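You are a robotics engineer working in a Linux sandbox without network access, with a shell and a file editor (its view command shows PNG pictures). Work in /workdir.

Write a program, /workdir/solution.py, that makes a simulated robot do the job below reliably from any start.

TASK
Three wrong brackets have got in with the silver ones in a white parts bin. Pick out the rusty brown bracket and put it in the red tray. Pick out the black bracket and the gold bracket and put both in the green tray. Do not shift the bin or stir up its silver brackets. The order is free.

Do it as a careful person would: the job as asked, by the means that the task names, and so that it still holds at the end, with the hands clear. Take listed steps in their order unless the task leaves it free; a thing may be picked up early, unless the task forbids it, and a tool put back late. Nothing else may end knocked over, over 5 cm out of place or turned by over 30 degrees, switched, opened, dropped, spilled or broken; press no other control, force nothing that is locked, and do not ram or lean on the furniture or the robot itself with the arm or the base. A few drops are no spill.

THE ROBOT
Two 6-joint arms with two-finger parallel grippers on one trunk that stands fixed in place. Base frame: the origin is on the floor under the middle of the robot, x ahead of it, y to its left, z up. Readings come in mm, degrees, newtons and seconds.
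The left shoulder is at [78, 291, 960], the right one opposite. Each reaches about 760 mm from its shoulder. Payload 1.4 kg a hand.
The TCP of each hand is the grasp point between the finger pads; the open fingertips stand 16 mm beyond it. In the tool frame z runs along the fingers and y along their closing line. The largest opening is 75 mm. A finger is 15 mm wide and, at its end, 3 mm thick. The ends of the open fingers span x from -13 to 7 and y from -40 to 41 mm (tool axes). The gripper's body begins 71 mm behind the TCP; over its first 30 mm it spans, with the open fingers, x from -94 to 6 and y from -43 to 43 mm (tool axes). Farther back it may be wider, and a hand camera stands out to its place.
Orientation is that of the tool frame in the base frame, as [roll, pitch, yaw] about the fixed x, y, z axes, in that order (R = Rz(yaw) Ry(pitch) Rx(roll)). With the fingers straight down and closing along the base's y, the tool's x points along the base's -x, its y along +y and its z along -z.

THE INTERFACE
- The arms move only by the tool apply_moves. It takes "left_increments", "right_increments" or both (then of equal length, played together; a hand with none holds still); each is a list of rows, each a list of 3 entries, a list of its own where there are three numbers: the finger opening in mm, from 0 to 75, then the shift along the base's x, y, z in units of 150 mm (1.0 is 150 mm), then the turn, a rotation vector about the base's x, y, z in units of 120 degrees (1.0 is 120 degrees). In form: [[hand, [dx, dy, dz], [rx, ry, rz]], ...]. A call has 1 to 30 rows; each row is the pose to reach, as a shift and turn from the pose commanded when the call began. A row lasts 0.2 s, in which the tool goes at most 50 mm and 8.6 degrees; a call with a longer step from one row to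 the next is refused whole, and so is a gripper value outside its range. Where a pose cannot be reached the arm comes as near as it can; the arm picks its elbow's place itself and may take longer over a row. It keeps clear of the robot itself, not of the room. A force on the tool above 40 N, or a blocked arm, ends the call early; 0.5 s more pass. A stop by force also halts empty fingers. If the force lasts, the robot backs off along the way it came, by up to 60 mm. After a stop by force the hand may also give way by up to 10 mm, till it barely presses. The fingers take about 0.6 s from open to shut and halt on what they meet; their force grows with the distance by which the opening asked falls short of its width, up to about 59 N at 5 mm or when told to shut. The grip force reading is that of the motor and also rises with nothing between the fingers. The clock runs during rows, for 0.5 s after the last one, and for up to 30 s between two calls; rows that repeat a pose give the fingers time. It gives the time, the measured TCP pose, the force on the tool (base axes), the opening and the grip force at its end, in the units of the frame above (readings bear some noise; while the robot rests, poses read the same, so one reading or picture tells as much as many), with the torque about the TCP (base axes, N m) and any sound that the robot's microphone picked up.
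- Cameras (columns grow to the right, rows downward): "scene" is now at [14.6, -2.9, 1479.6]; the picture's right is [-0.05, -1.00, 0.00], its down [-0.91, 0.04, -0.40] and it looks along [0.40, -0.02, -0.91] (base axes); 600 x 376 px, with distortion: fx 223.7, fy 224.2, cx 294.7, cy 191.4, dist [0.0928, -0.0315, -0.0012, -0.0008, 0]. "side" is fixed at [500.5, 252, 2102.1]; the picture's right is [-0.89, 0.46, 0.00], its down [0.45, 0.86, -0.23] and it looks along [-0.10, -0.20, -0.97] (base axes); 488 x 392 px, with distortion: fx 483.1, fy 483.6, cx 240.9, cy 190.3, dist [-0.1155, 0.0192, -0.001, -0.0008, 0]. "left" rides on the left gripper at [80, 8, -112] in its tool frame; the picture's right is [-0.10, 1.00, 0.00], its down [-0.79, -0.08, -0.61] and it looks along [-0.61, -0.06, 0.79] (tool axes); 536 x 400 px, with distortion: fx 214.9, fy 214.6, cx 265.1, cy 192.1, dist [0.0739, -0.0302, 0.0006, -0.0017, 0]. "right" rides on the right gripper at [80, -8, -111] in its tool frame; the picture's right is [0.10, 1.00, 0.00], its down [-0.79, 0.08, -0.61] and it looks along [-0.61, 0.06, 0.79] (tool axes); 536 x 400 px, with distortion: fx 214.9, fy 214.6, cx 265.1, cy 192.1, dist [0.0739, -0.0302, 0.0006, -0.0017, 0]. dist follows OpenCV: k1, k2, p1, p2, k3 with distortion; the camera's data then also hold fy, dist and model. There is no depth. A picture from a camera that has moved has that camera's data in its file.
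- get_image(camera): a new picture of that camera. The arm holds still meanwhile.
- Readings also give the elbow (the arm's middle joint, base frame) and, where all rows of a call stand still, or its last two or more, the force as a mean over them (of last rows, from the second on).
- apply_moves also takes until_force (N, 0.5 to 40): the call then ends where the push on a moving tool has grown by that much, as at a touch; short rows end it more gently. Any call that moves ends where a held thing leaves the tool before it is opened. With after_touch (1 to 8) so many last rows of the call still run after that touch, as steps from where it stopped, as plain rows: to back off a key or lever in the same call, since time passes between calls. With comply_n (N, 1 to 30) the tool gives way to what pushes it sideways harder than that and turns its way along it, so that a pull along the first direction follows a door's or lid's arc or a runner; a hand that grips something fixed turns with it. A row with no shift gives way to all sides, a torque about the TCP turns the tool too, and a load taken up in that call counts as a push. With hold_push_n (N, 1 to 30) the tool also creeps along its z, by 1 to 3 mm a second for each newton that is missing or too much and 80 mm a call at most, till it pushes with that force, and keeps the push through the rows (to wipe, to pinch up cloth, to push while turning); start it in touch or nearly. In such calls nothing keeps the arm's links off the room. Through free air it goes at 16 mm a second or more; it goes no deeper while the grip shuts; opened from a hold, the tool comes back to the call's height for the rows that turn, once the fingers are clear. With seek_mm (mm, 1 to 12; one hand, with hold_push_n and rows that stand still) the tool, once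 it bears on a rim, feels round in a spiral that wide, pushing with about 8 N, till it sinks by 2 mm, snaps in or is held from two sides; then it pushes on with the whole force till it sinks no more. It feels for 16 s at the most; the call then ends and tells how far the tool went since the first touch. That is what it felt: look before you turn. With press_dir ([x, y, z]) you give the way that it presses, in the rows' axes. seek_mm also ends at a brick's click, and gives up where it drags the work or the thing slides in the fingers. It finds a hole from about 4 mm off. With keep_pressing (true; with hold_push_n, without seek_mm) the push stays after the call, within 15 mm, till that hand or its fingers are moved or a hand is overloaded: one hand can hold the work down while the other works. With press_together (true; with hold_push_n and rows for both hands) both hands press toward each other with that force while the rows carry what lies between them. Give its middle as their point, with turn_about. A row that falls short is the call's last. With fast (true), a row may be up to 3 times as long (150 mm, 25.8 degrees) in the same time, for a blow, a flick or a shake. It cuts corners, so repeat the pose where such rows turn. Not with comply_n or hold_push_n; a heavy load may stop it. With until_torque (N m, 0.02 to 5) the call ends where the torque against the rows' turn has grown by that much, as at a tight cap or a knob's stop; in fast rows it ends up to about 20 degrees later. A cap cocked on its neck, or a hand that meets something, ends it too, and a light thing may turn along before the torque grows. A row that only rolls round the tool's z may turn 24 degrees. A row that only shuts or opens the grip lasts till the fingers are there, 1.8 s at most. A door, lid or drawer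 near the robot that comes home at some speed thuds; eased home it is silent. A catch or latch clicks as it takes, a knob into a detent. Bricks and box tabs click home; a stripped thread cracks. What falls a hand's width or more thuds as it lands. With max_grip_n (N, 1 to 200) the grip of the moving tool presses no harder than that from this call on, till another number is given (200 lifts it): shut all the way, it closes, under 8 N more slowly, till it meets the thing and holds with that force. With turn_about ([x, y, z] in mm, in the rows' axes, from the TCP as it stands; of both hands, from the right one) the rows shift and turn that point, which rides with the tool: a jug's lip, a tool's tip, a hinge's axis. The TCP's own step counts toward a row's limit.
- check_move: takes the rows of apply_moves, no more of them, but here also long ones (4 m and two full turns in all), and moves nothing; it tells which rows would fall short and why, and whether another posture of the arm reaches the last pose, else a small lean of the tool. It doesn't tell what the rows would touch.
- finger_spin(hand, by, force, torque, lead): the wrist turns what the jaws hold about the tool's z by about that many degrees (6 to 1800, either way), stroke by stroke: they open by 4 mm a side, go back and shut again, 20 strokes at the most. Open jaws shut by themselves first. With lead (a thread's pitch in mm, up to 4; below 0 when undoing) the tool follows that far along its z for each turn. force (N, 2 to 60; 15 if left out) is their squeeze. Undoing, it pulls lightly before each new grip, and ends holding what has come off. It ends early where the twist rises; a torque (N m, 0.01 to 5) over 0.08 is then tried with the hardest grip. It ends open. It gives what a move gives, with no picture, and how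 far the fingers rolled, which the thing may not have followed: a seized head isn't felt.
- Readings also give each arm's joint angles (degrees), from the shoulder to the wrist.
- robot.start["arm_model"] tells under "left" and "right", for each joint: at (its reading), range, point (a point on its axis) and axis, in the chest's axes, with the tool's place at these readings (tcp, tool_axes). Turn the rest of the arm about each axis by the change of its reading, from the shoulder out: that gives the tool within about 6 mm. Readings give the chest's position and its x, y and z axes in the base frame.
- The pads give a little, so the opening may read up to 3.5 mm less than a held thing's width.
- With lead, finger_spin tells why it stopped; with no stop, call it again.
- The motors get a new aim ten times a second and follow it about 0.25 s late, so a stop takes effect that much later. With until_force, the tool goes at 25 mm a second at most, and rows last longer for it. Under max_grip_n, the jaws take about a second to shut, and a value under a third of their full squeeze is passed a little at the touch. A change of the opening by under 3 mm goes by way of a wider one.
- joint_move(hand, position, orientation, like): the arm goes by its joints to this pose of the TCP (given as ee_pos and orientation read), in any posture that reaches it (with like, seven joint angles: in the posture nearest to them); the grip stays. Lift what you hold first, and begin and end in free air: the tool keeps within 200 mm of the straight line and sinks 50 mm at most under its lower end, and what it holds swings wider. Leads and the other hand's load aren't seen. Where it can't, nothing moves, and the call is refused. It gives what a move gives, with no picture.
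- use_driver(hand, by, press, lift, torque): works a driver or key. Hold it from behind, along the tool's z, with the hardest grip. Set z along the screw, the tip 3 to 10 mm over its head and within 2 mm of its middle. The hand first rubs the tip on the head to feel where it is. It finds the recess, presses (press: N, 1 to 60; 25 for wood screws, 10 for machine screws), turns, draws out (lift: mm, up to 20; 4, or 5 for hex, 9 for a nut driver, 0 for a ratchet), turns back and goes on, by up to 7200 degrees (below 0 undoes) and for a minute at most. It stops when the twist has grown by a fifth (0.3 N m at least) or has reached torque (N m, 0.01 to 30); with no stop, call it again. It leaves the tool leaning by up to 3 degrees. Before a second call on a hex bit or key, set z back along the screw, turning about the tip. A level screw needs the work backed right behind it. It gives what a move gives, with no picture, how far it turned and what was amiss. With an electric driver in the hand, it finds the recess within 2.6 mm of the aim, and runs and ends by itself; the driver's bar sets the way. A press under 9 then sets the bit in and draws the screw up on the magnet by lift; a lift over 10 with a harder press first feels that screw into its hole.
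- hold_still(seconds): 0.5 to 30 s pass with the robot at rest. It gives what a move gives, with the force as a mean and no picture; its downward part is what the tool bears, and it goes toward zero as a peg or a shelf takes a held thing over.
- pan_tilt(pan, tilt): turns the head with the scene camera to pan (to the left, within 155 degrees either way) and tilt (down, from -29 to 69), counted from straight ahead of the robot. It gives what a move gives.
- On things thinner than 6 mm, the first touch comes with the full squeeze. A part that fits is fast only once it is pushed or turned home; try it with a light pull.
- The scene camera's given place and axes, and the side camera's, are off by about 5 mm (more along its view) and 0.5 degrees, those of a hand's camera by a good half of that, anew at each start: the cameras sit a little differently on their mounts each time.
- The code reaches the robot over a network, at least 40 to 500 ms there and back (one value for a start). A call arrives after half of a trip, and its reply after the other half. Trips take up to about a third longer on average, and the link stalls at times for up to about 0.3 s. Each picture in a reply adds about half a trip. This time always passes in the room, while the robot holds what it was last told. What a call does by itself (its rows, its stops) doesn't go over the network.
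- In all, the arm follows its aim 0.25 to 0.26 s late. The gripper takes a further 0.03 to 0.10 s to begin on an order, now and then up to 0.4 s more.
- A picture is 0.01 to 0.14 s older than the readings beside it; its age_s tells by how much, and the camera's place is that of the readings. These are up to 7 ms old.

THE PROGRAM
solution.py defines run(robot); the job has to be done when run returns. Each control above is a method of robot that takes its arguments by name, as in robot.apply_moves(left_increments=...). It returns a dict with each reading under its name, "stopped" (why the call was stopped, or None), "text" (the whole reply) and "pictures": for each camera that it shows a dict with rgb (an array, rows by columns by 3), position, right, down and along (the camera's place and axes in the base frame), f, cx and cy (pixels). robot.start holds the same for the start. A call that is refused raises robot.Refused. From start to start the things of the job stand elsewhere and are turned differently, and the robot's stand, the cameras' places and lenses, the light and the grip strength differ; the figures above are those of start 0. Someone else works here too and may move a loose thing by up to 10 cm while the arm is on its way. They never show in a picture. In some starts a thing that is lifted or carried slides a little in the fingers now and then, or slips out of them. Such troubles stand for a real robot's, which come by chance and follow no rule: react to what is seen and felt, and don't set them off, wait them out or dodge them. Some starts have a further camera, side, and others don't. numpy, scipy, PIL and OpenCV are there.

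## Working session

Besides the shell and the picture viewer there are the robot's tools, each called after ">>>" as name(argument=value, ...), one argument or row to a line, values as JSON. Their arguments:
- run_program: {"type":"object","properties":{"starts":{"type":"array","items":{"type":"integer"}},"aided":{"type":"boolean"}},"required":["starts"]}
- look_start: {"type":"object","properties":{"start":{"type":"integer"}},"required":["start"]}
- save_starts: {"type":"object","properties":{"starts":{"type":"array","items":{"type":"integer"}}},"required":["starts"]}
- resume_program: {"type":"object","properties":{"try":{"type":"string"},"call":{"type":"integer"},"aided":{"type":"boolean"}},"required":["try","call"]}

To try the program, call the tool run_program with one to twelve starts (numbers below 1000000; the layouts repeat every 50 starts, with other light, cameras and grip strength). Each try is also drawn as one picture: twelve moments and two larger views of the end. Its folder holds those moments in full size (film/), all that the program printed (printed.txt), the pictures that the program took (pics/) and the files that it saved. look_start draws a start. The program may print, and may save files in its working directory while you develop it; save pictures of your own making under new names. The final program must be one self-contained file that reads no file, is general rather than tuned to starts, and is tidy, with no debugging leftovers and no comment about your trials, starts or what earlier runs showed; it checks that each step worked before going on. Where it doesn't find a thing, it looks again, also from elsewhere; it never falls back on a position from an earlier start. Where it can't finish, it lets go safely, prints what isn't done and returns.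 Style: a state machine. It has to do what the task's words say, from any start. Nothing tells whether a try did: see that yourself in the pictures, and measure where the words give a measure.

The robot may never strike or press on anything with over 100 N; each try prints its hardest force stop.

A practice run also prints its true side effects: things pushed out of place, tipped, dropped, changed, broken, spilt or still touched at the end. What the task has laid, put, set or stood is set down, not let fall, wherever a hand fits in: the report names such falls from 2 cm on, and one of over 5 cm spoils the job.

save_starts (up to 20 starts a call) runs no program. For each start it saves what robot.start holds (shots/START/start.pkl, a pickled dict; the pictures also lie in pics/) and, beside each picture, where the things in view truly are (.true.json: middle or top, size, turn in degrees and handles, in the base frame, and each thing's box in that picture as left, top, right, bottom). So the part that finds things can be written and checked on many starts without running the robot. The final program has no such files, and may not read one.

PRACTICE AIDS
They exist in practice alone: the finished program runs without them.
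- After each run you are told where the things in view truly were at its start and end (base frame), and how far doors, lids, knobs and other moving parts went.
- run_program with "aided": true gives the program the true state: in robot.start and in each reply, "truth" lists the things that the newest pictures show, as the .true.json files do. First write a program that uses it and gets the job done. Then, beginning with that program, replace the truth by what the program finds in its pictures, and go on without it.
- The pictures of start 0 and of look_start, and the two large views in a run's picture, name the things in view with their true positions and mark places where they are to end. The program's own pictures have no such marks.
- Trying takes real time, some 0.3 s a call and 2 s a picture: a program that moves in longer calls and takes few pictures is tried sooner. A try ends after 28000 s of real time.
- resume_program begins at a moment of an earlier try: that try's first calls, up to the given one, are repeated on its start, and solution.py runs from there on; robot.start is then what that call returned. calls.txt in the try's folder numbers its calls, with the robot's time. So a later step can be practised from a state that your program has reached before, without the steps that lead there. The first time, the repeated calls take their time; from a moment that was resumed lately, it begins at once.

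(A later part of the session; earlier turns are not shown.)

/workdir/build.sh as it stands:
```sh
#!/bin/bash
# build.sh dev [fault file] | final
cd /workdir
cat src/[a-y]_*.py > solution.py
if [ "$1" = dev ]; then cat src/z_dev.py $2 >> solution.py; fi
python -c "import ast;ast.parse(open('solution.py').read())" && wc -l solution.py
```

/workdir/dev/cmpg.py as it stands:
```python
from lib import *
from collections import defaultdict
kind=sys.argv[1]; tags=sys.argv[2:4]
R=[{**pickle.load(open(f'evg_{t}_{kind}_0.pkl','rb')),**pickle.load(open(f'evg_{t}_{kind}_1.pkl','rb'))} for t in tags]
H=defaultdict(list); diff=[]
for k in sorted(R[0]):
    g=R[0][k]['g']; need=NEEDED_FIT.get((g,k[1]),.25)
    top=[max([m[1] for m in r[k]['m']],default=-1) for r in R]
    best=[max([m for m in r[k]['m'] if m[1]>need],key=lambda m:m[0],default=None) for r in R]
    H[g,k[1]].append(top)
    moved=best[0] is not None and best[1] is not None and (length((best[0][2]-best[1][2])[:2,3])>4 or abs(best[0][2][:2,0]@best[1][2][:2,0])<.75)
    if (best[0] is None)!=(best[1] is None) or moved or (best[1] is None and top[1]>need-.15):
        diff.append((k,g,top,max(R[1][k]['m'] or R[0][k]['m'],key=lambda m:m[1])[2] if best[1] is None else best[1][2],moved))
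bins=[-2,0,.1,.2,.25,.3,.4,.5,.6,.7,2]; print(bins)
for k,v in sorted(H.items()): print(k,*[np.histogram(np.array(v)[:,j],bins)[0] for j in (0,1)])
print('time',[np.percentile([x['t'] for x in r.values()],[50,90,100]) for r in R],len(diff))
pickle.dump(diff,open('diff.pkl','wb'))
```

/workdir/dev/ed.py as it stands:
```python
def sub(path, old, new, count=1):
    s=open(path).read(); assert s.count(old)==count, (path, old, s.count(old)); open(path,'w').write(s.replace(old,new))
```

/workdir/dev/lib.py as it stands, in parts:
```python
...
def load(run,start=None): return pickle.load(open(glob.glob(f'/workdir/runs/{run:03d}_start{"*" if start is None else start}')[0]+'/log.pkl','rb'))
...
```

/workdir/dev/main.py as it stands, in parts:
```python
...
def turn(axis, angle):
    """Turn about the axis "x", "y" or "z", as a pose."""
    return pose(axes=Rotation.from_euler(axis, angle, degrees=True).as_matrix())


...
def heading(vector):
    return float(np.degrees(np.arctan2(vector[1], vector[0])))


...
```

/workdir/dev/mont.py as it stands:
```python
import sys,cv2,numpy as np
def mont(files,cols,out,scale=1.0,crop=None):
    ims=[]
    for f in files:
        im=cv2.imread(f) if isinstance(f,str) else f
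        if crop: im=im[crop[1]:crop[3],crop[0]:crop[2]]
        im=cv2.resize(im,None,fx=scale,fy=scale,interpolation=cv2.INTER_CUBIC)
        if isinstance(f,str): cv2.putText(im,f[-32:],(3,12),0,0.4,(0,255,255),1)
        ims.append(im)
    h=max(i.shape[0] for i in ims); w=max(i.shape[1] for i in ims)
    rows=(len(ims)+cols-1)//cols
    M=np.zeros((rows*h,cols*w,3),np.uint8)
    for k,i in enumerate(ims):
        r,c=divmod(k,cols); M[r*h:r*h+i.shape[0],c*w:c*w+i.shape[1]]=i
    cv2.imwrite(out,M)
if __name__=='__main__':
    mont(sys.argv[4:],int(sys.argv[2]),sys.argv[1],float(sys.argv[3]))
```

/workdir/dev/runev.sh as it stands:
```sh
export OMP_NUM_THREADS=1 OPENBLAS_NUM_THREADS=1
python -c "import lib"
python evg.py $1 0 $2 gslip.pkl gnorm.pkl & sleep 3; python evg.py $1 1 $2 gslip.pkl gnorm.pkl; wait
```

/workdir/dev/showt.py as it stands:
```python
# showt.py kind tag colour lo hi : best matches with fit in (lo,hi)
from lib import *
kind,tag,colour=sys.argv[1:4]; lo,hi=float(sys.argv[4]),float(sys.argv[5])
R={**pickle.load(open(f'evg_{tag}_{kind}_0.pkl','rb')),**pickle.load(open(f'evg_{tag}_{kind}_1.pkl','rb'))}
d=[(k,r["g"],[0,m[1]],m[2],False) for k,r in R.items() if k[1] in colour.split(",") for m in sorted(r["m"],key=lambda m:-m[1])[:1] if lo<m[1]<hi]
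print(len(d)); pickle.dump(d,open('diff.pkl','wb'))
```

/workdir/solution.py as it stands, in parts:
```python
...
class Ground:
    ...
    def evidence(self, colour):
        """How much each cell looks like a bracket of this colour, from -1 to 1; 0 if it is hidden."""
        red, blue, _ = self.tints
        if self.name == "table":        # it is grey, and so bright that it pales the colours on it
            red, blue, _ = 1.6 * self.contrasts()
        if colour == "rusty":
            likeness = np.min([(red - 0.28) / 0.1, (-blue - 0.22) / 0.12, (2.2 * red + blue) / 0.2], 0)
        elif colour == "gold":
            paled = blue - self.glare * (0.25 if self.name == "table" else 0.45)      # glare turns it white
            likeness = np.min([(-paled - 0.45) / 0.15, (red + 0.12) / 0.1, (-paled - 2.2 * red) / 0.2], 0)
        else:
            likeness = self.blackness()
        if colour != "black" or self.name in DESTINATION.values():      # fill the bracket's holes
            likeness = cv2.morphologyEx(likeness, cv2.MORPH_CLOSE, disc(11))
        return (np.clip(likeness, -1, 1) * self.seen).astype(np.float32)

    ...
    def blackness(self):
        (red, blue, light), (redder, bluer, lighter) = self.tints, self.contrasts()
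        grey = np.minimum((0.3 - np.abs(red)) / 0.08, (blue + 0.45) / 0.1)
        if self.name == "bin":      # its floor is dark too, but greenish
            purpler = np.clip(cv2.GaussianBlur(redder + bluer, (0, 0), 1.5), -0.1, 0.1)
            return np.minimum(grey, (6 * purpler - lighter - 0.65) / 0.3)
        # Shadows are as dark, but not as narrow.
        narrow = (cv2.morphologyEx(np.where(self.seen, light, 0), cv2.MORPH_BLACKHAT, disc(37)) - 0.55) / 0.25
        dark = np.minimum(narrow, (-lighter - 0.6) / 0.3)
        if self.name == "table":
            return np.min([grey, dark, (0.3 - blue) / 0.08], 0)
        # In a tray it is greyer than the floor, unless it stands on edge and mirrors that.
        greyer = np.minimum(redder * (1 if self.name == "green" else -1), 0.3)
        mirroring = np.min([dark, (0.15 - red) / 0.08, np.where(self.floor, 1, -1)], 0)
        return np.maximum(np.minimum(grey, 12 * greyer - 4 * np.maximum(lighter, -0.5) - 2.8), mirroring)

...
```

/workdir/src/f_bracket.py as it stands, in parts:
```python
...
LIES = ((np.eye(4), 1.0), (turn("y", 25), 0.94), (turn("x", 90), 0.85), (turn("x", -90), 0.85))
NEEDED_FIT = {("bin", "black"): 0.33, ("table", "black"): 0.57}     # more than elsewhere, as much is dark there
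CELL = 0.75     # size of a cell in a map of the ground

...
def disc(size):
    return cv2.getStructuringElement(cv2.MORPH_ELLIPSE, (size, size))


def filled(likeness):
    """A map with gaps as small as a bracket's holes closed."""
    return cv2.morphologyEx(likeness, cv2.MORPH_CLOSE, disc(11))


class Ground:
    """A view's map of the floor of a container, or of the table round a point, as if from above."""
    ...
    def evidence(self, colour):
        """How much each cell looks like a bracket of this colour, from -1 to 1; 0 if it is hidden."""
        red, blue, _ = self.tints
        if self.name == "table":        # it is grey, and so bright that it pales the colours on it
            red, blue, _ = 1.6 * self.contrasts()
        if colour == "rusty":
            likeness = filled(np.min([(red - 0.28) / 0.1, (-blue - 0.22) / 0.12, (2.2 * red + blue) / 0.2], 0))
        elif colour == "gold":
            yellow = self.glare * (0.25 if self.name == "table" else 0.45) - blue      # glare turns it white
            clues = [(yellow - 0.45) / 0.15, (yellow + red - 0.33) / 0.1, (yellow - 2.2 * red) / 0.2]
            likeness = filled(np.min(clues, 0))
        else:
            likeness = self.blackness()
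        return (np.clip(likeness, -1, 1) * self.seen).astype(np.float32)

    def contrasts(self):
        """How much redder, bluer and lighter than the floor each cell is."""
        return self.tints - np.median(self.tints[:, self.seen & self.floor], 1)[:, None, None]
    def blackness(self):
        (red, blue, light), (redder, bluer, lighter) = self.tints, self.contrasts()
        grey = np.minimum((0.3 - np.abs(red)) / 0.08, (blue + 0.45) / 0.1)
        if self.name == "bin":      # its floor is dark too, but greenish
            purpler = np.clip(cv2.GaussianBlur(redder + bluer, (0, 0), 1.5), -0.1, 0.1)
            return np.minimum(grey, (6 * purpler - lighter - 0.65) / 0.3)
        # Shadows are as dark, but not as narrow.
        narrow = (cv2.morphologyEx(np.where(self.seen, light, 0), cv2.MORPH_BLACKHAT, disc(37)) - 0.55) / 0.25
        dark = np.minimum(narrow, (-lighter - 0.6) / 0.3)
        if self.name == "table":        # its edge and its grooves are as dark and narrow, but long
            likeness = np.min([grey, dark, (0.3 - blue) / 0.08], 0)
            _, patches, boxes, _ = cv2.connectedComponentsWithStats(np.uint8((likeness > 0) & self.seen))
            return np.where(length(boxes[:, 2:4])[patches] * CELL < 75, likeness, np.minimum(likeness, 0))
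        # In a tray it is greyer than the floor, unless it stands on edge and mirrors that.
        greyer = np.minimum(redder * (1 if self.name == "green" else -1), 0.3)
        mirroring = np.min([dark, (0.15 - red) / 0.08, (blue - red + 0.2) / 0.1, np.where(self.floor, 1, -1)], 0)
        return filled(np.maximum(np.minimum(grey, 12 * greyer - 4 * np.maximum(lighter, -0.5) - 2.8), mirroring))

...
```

View /workdir/view/a.png

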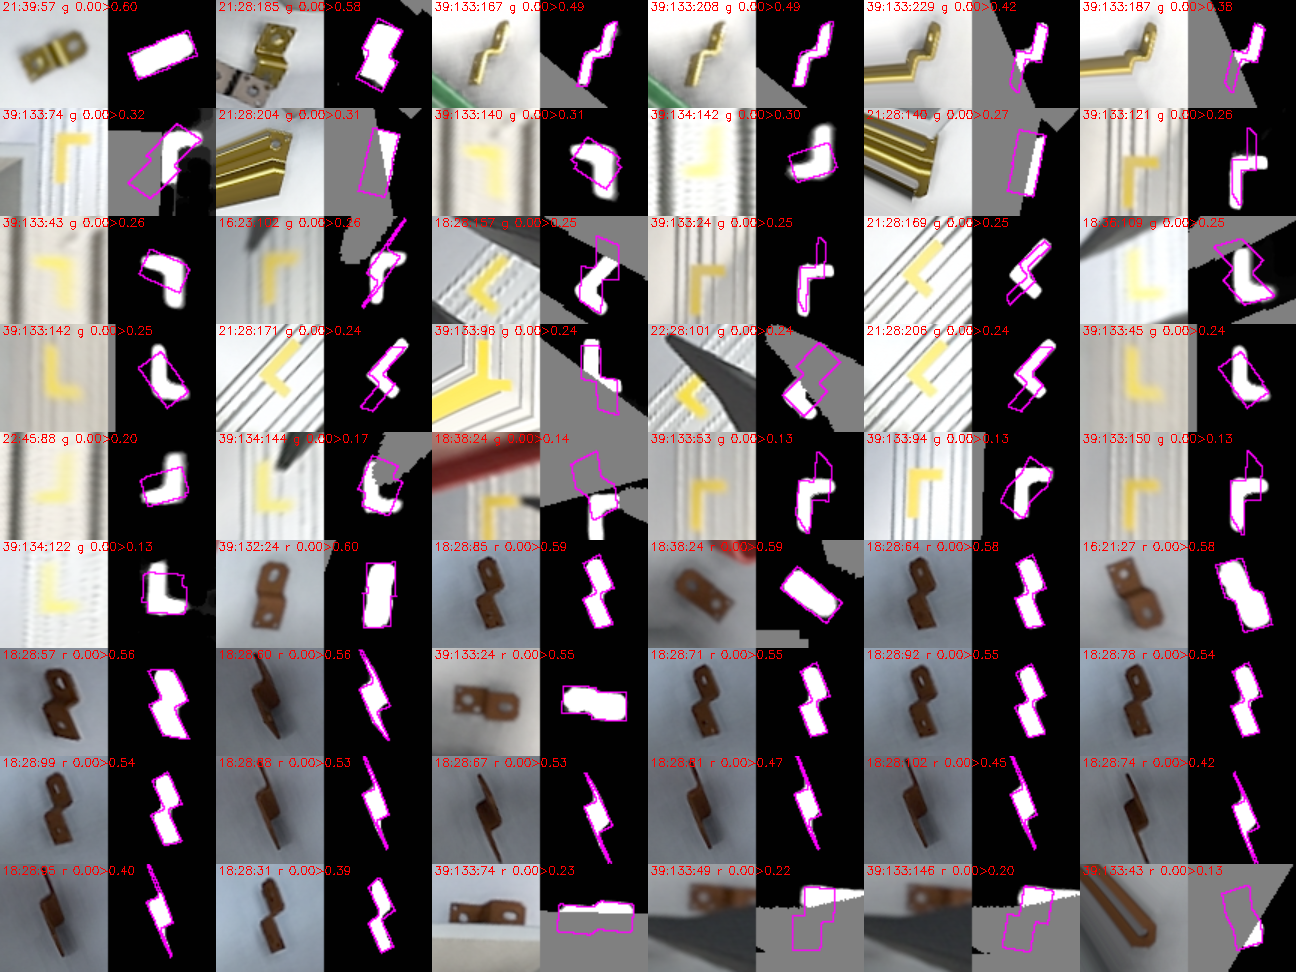

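```bash
cd /workdir; export OMP_NUM_THREADS=1 OPENBLAS_NUM_THREADS=1; PYTHONPATH=dev python - <<'E'
from ed import sub
p='src/f_bracket.py'
sub(p,'''NEEDED_FIT = {("bin", "black"): 0.33, ("table", "black"): 0.57}     # more than elsewhere, as much is dark there
''','''# A closer fit is needed where other things have the same colour.
NEEDED_FIT = {("bin", "black"): 0.33, ("table", "black"): 0.5, ("table", "gold"): 0.4}
''')
E
cd dev; (bash runev.sh new5 green,red; bash runev.sh old bin; bash runev.sh new5 bin) > ev.log 2>&1; cat ev.log
```

```text
Still running in the background as job /tmp/bash_jobs.1000/22c968497533 (pid 10423).
```

```bash
cd /workdir/dev; export OMP_NUM_THREADS=1 OPENBLAS_NUM_THREADS=1; ls -la evg_*; cat ev.log; python cmpg.py green old new5
```

```text
-rw-r--r-- 1 agent agent 181305 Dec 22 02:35 evg_new2_table_0.pkl
-rw-r--r-- 1 agent agent 181932 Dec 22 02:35 evg_new2_table_1.pkl
-rw-r--r-- 1 agent agent 179598 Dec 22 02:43 evg_new3_table_0.pkl
-rw-r--r-- 1 agent agent 181173 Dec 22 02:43 evg_new3_table_1.pkl
-rw-r--r-- 1 agent agent  61555 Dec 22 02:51 evg_new4_table_0.pkl
-rw-r--r-- 1 agent agent  61057 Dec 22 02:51 evg_new4_table_1.pkl
-rw-r--r-- 1 agent agent 415397 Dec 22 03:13 evg_new5_green_0.pkl
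-rw-r--r-- 1 agent agent 417881 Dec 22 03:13 evg_new5_green_1.pkl
-rw-r--r-- 1 agent agent 120301 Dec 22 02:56 evg_new5_table_0.pkl
-rw-r--r-- 1 agent agent 121721 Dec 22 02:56 evg_new5_table_1.pkl
-rw-r--r-- 1 agent agent 411453 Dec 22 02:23 evg_new_green_0.pkl
-rw-r--r-- 1 agent agent 413954 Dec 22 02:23 evg_new_green_1.pkl
-rw-r--r-- 1 agent agent 178839 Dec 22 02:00 evg_new_table_0.pkl
-rw-r--r-- 1 agent agent 179844 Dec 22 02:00 evg_new_table_1.pkl
-rw-r--r-- 1 agent agent 194657 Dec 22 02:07 evg_old_green_0.pkl
-rw-r--r-- 1 agent agent 192278 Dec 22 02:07 evg_old_green_1.pkl
-rw-r--r-- 1 agent agent  87114 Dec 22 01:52 evg_old_table_0.pkl
-rw-r--r-- 1 agent agent  78767 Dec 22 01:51 evg_old_table_1.pkl
[-2, 0, 0.1, 0.2, 0.25, 0.3, 0.4, 0.5, 0.6, 0.7, 2]
('green', 'black') [56 91  6  3  2 13 17 32 28 13] [ 12 104  13   3   0   3   7   8   8 103]
('green', 'gold') [ 26  45   4   0   1   8  10  16  31 120] [  1  56   1   3   2   2   2   1   6 187]
('green', 'rusty') [118 143   0   0   0   0   0   0   0   0] [  4 257   0   0   0   0   0   0   0   0]
('red', 'black') [ 82 122   0   0   0   0   0   0   0   0] [  1 203   0   0   0   0   0   0   0   0]
('red', 'gold') [ 82 122   0   0   0   0   0   0   0   0] [  1 203   0   0   0   0   0   0   0   0]
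('red', 'rusty') [ 14  28   1   0   1   1   0  10  33 116] [  0  40   1   0   0   2   0   4   8 149]
time [array([0.49, 1.38, 1.76]), array([1.41, 1.60, 2.21])] 64
```

```bash
cd /workdir/dev; export OMP_NUM_THREADS=1 OPENBLAS_NUM_THREADS=1; ls -la evg_*bin*; python showt.py green new5 black,gold,rusty 0.12 .62; python showd.py 0 72
```

```text
-rw-r--r-- 1 agent agent 290368 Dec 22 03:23 evg_old_bin_0.pkl
-rw-r--r-- 1 agent agent 288916 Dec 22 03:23 evg_old_bin_1.pkl
53
```

View /workdir/view/a.png

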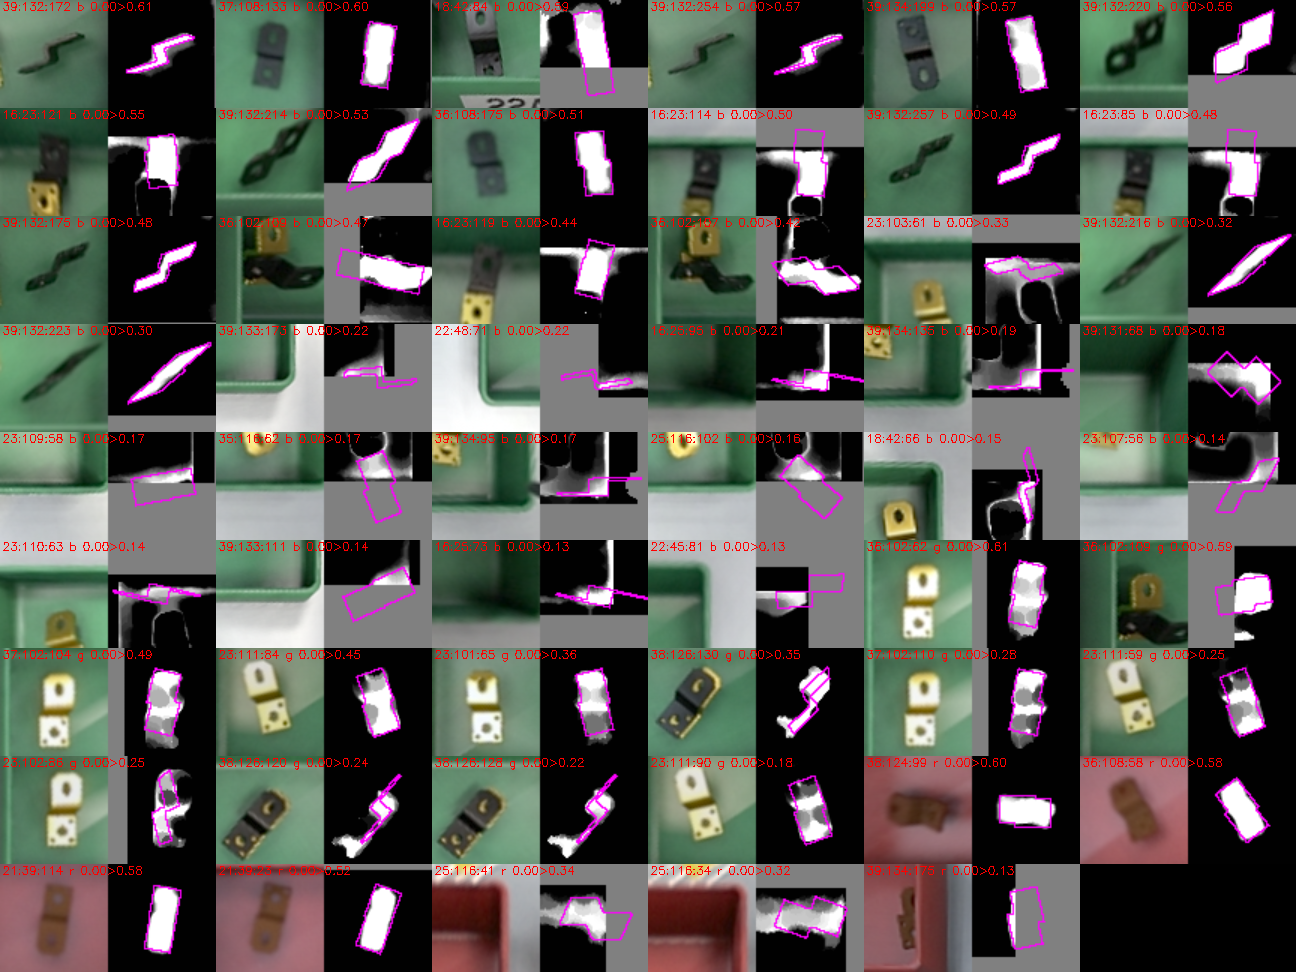

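```bash
cd /workdir; export OMP_NUM_THREADS=1 OPENBLAS_NUM_THREADS=1; PYTHONPATH=dev python - <<'E'
from ed import sub
p='src/f_bracket.py'
sub(p,'''NEEDED_FIT = {("bin", "black"): 0.33, ("table", "black"): 0.5, ("table", "gold"): 0.4}
''','''NEEDED_FIT = {("bin", "black"): 0.33, ("green", "black"): 0.38, ("red", "rusty"): 0.4,
              ("table", "black"): 0.5, ("table", "gold"): 0.4}
''')
E
ls dev/evg_*bin*
```

```text
dev/evg_old_bin_0.pkl
dev/evg_old_bin_1.pkl
```

```bash
cd /workdir/dev; export OMP_NUM_THREADS=1 OPENBLAS_NUM_THREADS=1; python cmpg.py bin old new5; python showd.py 0 72; python - <<'E'
from lib import *
R=[{**pickle.load(open(f'evg_{t}_bin_0.pkl','rb')),**pickle.load(open(f'evg_{t}_bin_1.pkl','rb'))} for t in ('old','new5')]
from collections import defaultdict
D=defaultdict(list)
for k in R[0]:
    b=[max([m for m in r[k]['m'] if m[1]>.33],key=lambda m:m[0],default=None) for r in R]
    if b[0] and b[1]:
        d=(b[1][2]-b[0][2])[:3,3]@turn('z',heading(b[0][2][:3,0]))[:3,:3]
        D[k[1]].append([abs(d[0]),abs(d[1]),abs((heading(b[1][2][:3,0])-heading(b[0][2][:3,0])+180)%360-180),abs(b[1][2][2,2]-b[0][2][2,2])>.05])
for c,v in D.items(): v=np.array(v); print(c,len(v),'\n',np.percentile(v[:,:3],[50,90,97,100],0).T,v[:,3].sum(),(v[:,2]>90).sum())
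E
```

```text
[-2, 0, 0.1, 0.2, 0.25, 0.3, 0.4, 0.5, 0.6, 0.7, 2]
('bin', 'black') [ 31  14   5   9   9  40  21  24 128 302] [ 22  22   6   9   9  40  21  24 128 302]
('bin', 'gold') [217   1   0   0   0   3   3  12  99 248] [111 106   0   0   1   0   1  14  28 322]
('bin', 'rusty') [395   1   1   0   1   3   4  19  61  98] [195 201   1   0   0   0   4  12  41 129]
time [array([0.71, 1.34, 1.84]), array([0.92, 0.99, 1.12])] 38
rusty 184 
 [[0.00 0.75 0.75 0.75]
 [0.00 0.03 0.47 0.78]
 [0.00 2.00 2.00 4.00]] 0.0 0
gold 364 
 [[  0.00   1.53   3.64  10.07]
 [  0.00   0.75   0.96   1.61]
 [  0.00   2.00   6.00 170.00]] 1.0 3
black 506 
 [[0.00 0.00 0.00 0.00]
 [0.00 0.00 0.00 0.00]
 [0.00 0.00 0.00 0.00]] 0.0 0
```

View /workdir/view/a.png

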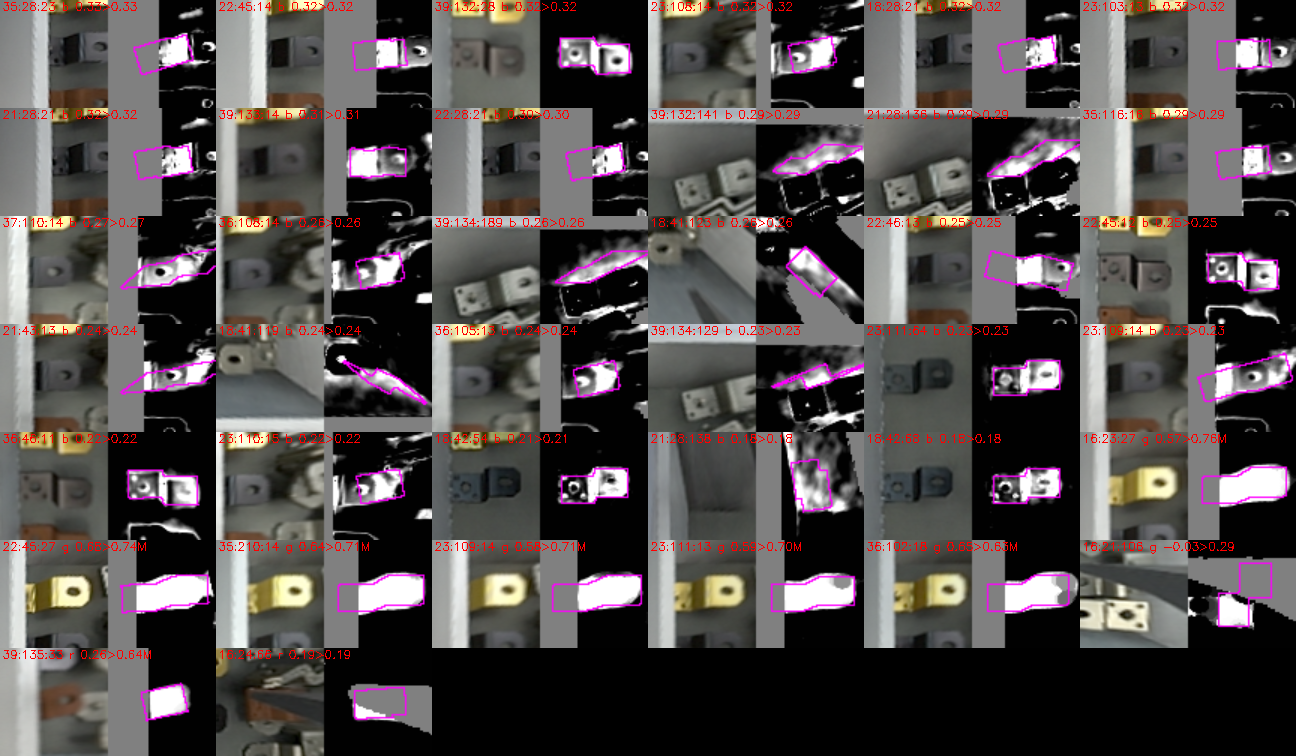

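```bash
cd /workdir; export OMP_NUM_THREADS=1 OPENBLAS_NUM_THREADS=1; PYTHONPATH=dev python - <<'E'
from ed import sub
p='src/f_bracket.py'
sub(p,'''def filled(likeness):
    """A map with gaps as small as a bracket's holes closed."""
    return cv2.morphologyEx(likeness, cv2.MORPH_CLOSE, disc(11))


''','')
sub(p,'''likeness = filled(np.min([(red - 0.28) / 0.1, (-blue - 0.22) / 0.12, (2.2 * red + blue) / 0.2], 0))''',
'''likeness = np.min([(red - 0.28) / 0.1, (-blue - 0.22) / 0.12, (2.2 * red + blue) / 0.2], 0)''')
sub(p,'''            clues = [(yellow - 0.45) / 0.15, (yellow + red - 0.33) / 0.1, (yellow - 2.2 * red) / 0.2]
            likeness = filled(np.min(clues, 0))
''','''            likeness = np.min([(yellow - 0.45) / 0.15, (yellow + red - 0.33) / 0.1, (yellow - 2.2 * red) / 0.2], 0)
''')
sub(p,'''            likeness = self.blackness()
''','''            likeness = self.blackness()
        # Closing its holes helps, except where a silver bracket could then pass for it.
        if self.name != "bin" and (self.name, colour) != ("table", "black"):
            likeness = cv2.morphologyEx(likeness, cv2.MORPH_CLOSE, disc(11))
''')
sub(p,'''        return filled(np.maximum(np.minimum(grey, 12 * greyer - 4 * np.maximum(lighter, -0.5) - 2.8), mirroring))''',
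'''        return np.maximum(np.minimum(grey, 12 * greyer - 4 * np.maximum(lighter, -0.5) - 2.8), mirroring)''')
E
sed -n 1,125p src/f_bracket.py; cd dev; COL=gold bash runev.sh new6 bin
```

```text
# ------------------------------------------------------------------------ finding the brackets

# A Z bracket about its middle: foot, web and raised tab, with x along it and y across it.
BRACKET = np.array([grid((-17, 0.75), (-7, 7), (-4.5, -3)), grid((-0.75, 0.75), (-7, 7), (-4.5, 4.5)),
                    grid((-0.75, 16.3), (-7, 7), (3, 4.5))])
BRACKET_POINTS = np.concatenate([grid((-17, -11, -5, 0), (-7, 0, 7), (-4.5,)),
                                 grid((0, 5, 11, 17), (-7, 0, 7), (4.5,))])
# The ways it can lie, and how readily each is believed: flat, tipped, and on either side.
LIES = ((np.eye(4), 1.0), (turn("y", 25), 0.94), (turn("x", 90), 0.85), (turn("x", -90), 0.85))
# A closer fit is needed where other things have the same colour.
NEEDED_FIT = {("bin", "black"): 0.33, ("green", "black"): 0.38, ("red", "rusty"): 0.4,
              ("table", "black"): 0.5, ("table", "gold"): 0.4}
CELL = 0.75     # size of a cell in a map of the ground


def lowest(frames, points):
    return carry(frames, points)[..., 2].min(-1)


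def disc(size):
    return cv2.getStructuringElement(cv2.MORPH_ELLIPSE, (size, size))


class Ground:
    """A view's map of the floor of a container, or of the table round a point, as if from above."""

    def __init__(self, view, name, patch, places, radius=95):
        self.name, shape, frame = name, SHAPES.get(name), places.get(name, patch)
        self.level, self.origin, radius = (-shape.depth, np.eye(4), 50) if shape else (0.0, patch, radius)
        self.eye = carry(inverse(frame), [view.eye])[0]
        span = np.arange(-radius - 32, radius + 32, CELL)
        self.cells = np.stack([*np.meshgrid(span, span), np.full((len(span),) * 2, self.level + 4)], -1)
        pixels = view.project(self.cells, frame)
        self.seen, self.floor = view.sees(pixels), length(self.cells[..., :2]) < radius
        if shape:
            self.seen &= shape.shows(self.cells, self.eye, margin=1)
            self.floor = (np.abs(self.cells[..., :2]) < shape.floor).all(-1)
        else:
            for other, place in places.items():
                self.seen &= ~SHAPES[other].hides(carry(inverse(place) @ frame, self.cells),
                                                  carry(inverse(place), [view.eye])[0])
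        red, green, blue = np.moveaxis(np.log(np.maximum(sample(view.rgb, pixels), 0) + 6), -1, 0)
        self.tints = np.stack([red - green, blue - green, (red + green + blue) / 3])
        self.glare = np.clip((np.exp(red) - 230) / 25, 0, 1)

    def evidence(self, colour):
        """How much each cell looks like a bracket of this colour, from -1 to 1; 0 if it is hidden."""
        red, blue, _ = self.tints
        if self.name == "table":        # it is grey, and so bright that it pales the colours on it
            red, blue, _ = 1.6 * self.contrasts()
        if colour == "rusty":
            likeness = np.min([(red - 0.28) / 0.1, (-blue - 0.22) / 0.12, (2.2 * red + blue) / 0.2], 0)
        elif colour == "gold":
            yellow = self.glare * (0.25 if self.name == "table" else 0.45) - blue      # glare turns it white
            likeness = np.min([(yellow - 0.45) / 0.15, (yellow + red - 0.33) / 0.1, (yellow - 2.2 * red) / 0.2], 0)
        else:
            likeness = self.blackness()
        # Closing its holes helps, except where a silver bracket could then pass for it.
        if self.name != "bin" and (self.name, colour) != ("table", "black"):
            likeness = cv2.morphologyEx(likeness, cv2.MORPH_CLOSE, disc(11))
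        return (np.clip(likeness, -1, 1) * self.seen).astype(np.float32)

    def contrasts(self):
        """How much redder, bluer and lighter than the floor each cell is."""
        return self.tints - np.median(self.tints[:, self.seen & self.floor], 1)[:, None, None]

    def blackness(self):
        (red, blue, light), (redder, bluer, lighter) = self.tints, self.contrasts()
        grey = np.minimum((0.3 - np.abs(red)) / 0.08, (blue + 0.45) / 0.1)
        if self.name == "bin":      # its floor is dark too, but greenish
            purpler = np.clip(cv2.GaussianBlur(redder + bluer, (0, 0), 1.5), -0.1, 0.1)
            return np.minimum(grey, (6 * purpler - lighter - 0.65) / 0.3)
        # Shadows are as dark, but not as narrow.
        narrow = (cv2.morphologyEx(np.where(self.seen, light, 0), cv2.MORPH_BLACKHAT, disc(37)) - 0.55) / 0.25
        dark = np.minimum(narrow, (-lighter - 0.6) / 0.3)
        if self.name == "table":        # its edge and its grooves are as dark and narrow, but long
            likeness = np.min([grey, dark, (0.3 - blue) / 0.08], 0)
            _, patches, boxes, _ = cv2.connectedComponentsWithStats(np.uint8((likeness > 0) & self.seen))
            return np.where(length(boxes[:, 2:4])[patches] * CELL < 75, likeness, np.minimum(likeness, 0))
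        # In a tray it is greyer than the floor, unless it stands on edge and mirrors that.
        greyer = np.minimum(redder * (1 if self.name == "green" else -1), 0.3)
        mirroring = np.min([dark, (0.15 - red) / 0.08, (blue - red + 0.2) / 0.1, np.where(self.floor, 1, -1)], 0)
        return np.maximum(np.minimum(grey, 12 * greyer - 4 * np.maximum(lighter, -0.5) - 2.8), mirroring)

    def silhouette(self, bracket, cell, half):
        """The cells that a bracket at this pose hides, in a square round one cell."""
        points = carry(bracket, BRACKET.reshape(-1, 3)) - self.eye
        middle = self.cells[cell] - self.eye
        corners = (points[:, :2] * middle[2] / points[:, 2:] - middle[:2]) / CELL + half
        mask = np.zeros((2 * (2 * half + 1),) * 2, np.uint8)
        for box in np.round((2 * corners + 0.5) * 16).astype(np.int32).reshape(3, 8, 2):
            cv2.fillConvexPoly(mask, cv2.convexHull(box), 1, shift=4)
        return cv2.resize(mask.astype(np.float32), (2 * half + 1,) * 2, interpolation=cv2.INTER_AREA)

    def matches(self, colour):
        """The patches most like a bracket of this colour: their weight, how well they fit, and the pose."""
        half, slack = 29, 12
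        evidence = self.evidence(colour)
        promise = cv2.GaussianBlur(evidence, (0, 0), 5) - cv2.GaussianBlur(np.maximum(evidence, 0), (0, 0), 25)
        promise[~(self.floor & self.seen)] = -2

        def match(cell, lie, yaw):
            bracket = turn("z", yaw) @ lie[0]
            bracket = pose((*self.cells[cell][:2], self.level - lowest(bracket, BRACKET_POINTS))) @ bracket
            mask = self.silhouette(bracket, cell, half)
            window = evidence[tuple(slice(i - half - slack, i + half + slack + 1) for i in cell)]
            _, total, _, (column, row) = cv2.minMaxLoc(cv2.matchTemplate(window, mask, cv2.TM_CCORR))
            inside = np.maximum(window[row:row + len(mask), column:column + len(mask)], 0)
            border = cv2.dilate(mask, np.ones((13, 13))) - cv2.dilate(mask, np.ones((5, 5)))
            fit = total / mask.sum() - (inside * border).sum() / border.sum()
            shift = pose(((column - slack) * CELL, (row - slack) * CELL, 0))
            return total * lie[1], fit * lie[1], self.origin @ shift @ bracket

        for _ in range(3):
            cell = np.unravel_index(promise.argmax(), promise.shape)
            if promise[cell] < -0.6:
                return
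            promise[length(self.cells - self.cells[cell]) < 16] = -2
            rough = sorted(itertools.product(LIES, range(0, 360, 12)), key=lambda guess: -match(cell, *guess)[0])
            fine = [match(cell, lie, yaw + step) for lie, yaw in rough[:4] for step in range(-6, 7, 2)]
            yield max(fine, key=lambda found: found[0])

    def find(self, colour, strictness=1.0):
        """The pose of the bracket of a colour, or None; in a container, it is given in the container's frame."""
        if np.count_nonzero(self.seen & self.floor) < 500:
```

```bash
cd /workdir/dev; export OMP_NUM_THREADS=1 OPENBLAS_NUM_THREADS=1; python - <<'E'
from lib import *
R=[{**pickle.load(open(f'evg_{t}_bin_0.pkl','rb')),**pickle.load(open(f'evg_{t}_bin_1.pkl','rb'))} for t in ('old','new6')]
v=[];n=0
for k in R[1]:
    b=[max([m for m in r[k]['m'] if m[1]>.25],key=lambda m:m[0],default=None) for r in R]
    if b[0] and b[1]:
        d=(b[1][2]-b[0][2])[:3,3]@turn('z',heading(b[0][2][:3,0]))[:3,:3]
        v.append([abs(d[0]),abs(d[1]),abs((heading(b[1][2][:3,0])-heading(b[0][2][:3,0])+180)%360-180),abs(b[0][1]-b[1][1])])
    elif b[0] or b[1]: print('differs',k,[x and x[1] for x in b])
print(len(v),np.percentile(v,[50,90,97,100],0).T)
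E
python showt.py table new5 gold,rusty 0.62 2; python showd.py 0 72
```

```text
365 [[0.00 0.00 0.00 1.55]
 [0.00 0.00 0.00 0.64]
 [0.00 0.00 0.00 4.00]
 [0.00 0.00 0.00 0.04]]
59
```

View /workdir/view/a.png

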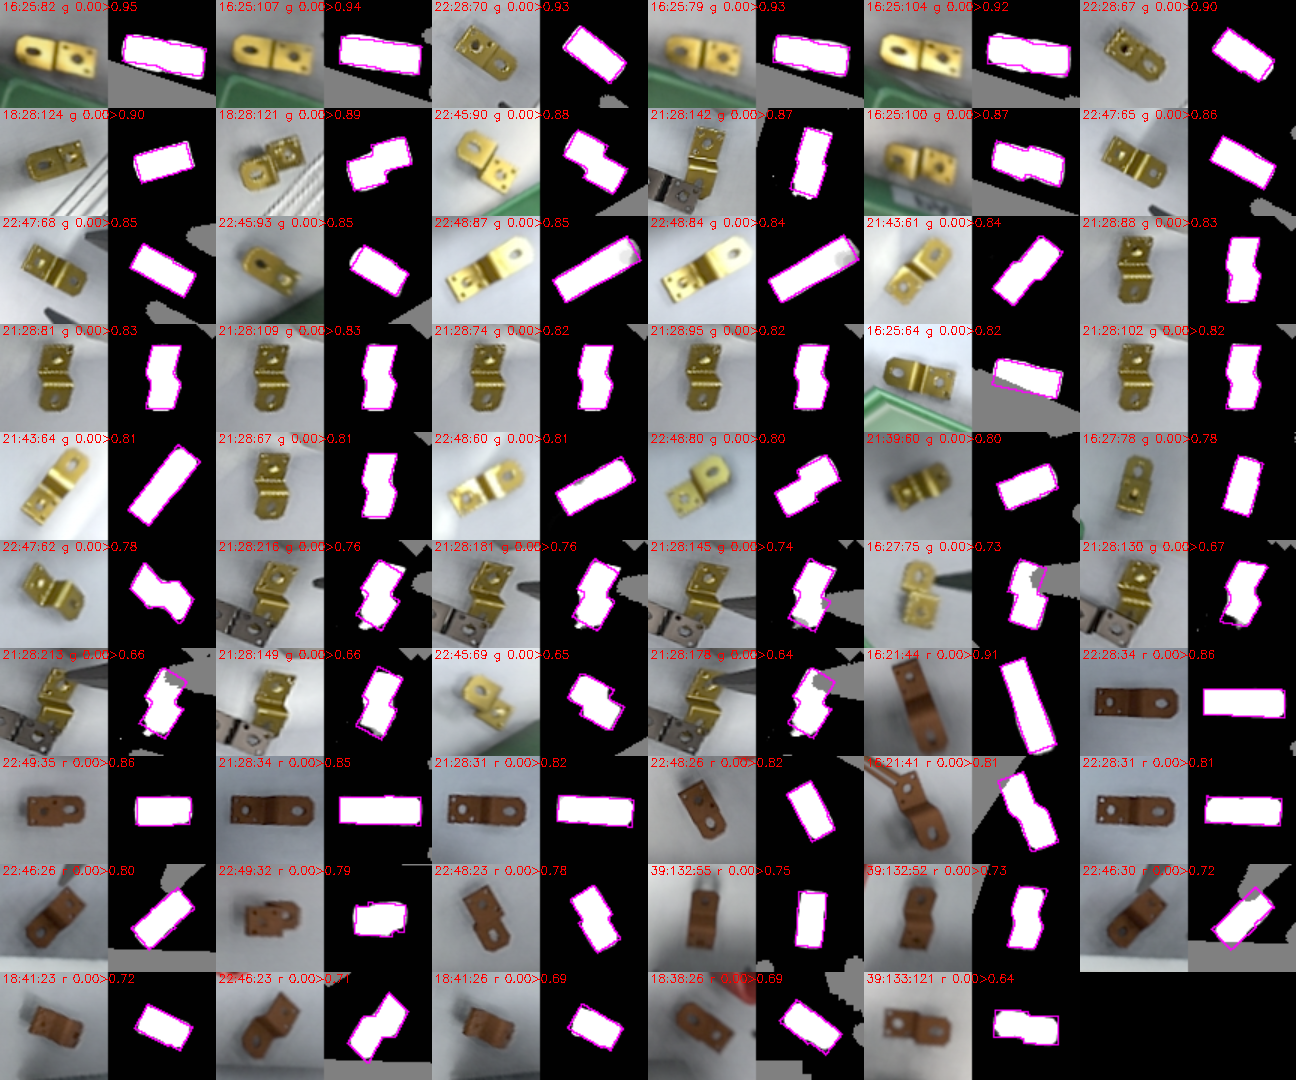

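```bash
cd /workdir; cp -r src src_40; ./build.sh dev dev/fault_slip.py
```

```text
1498 solution.py
```

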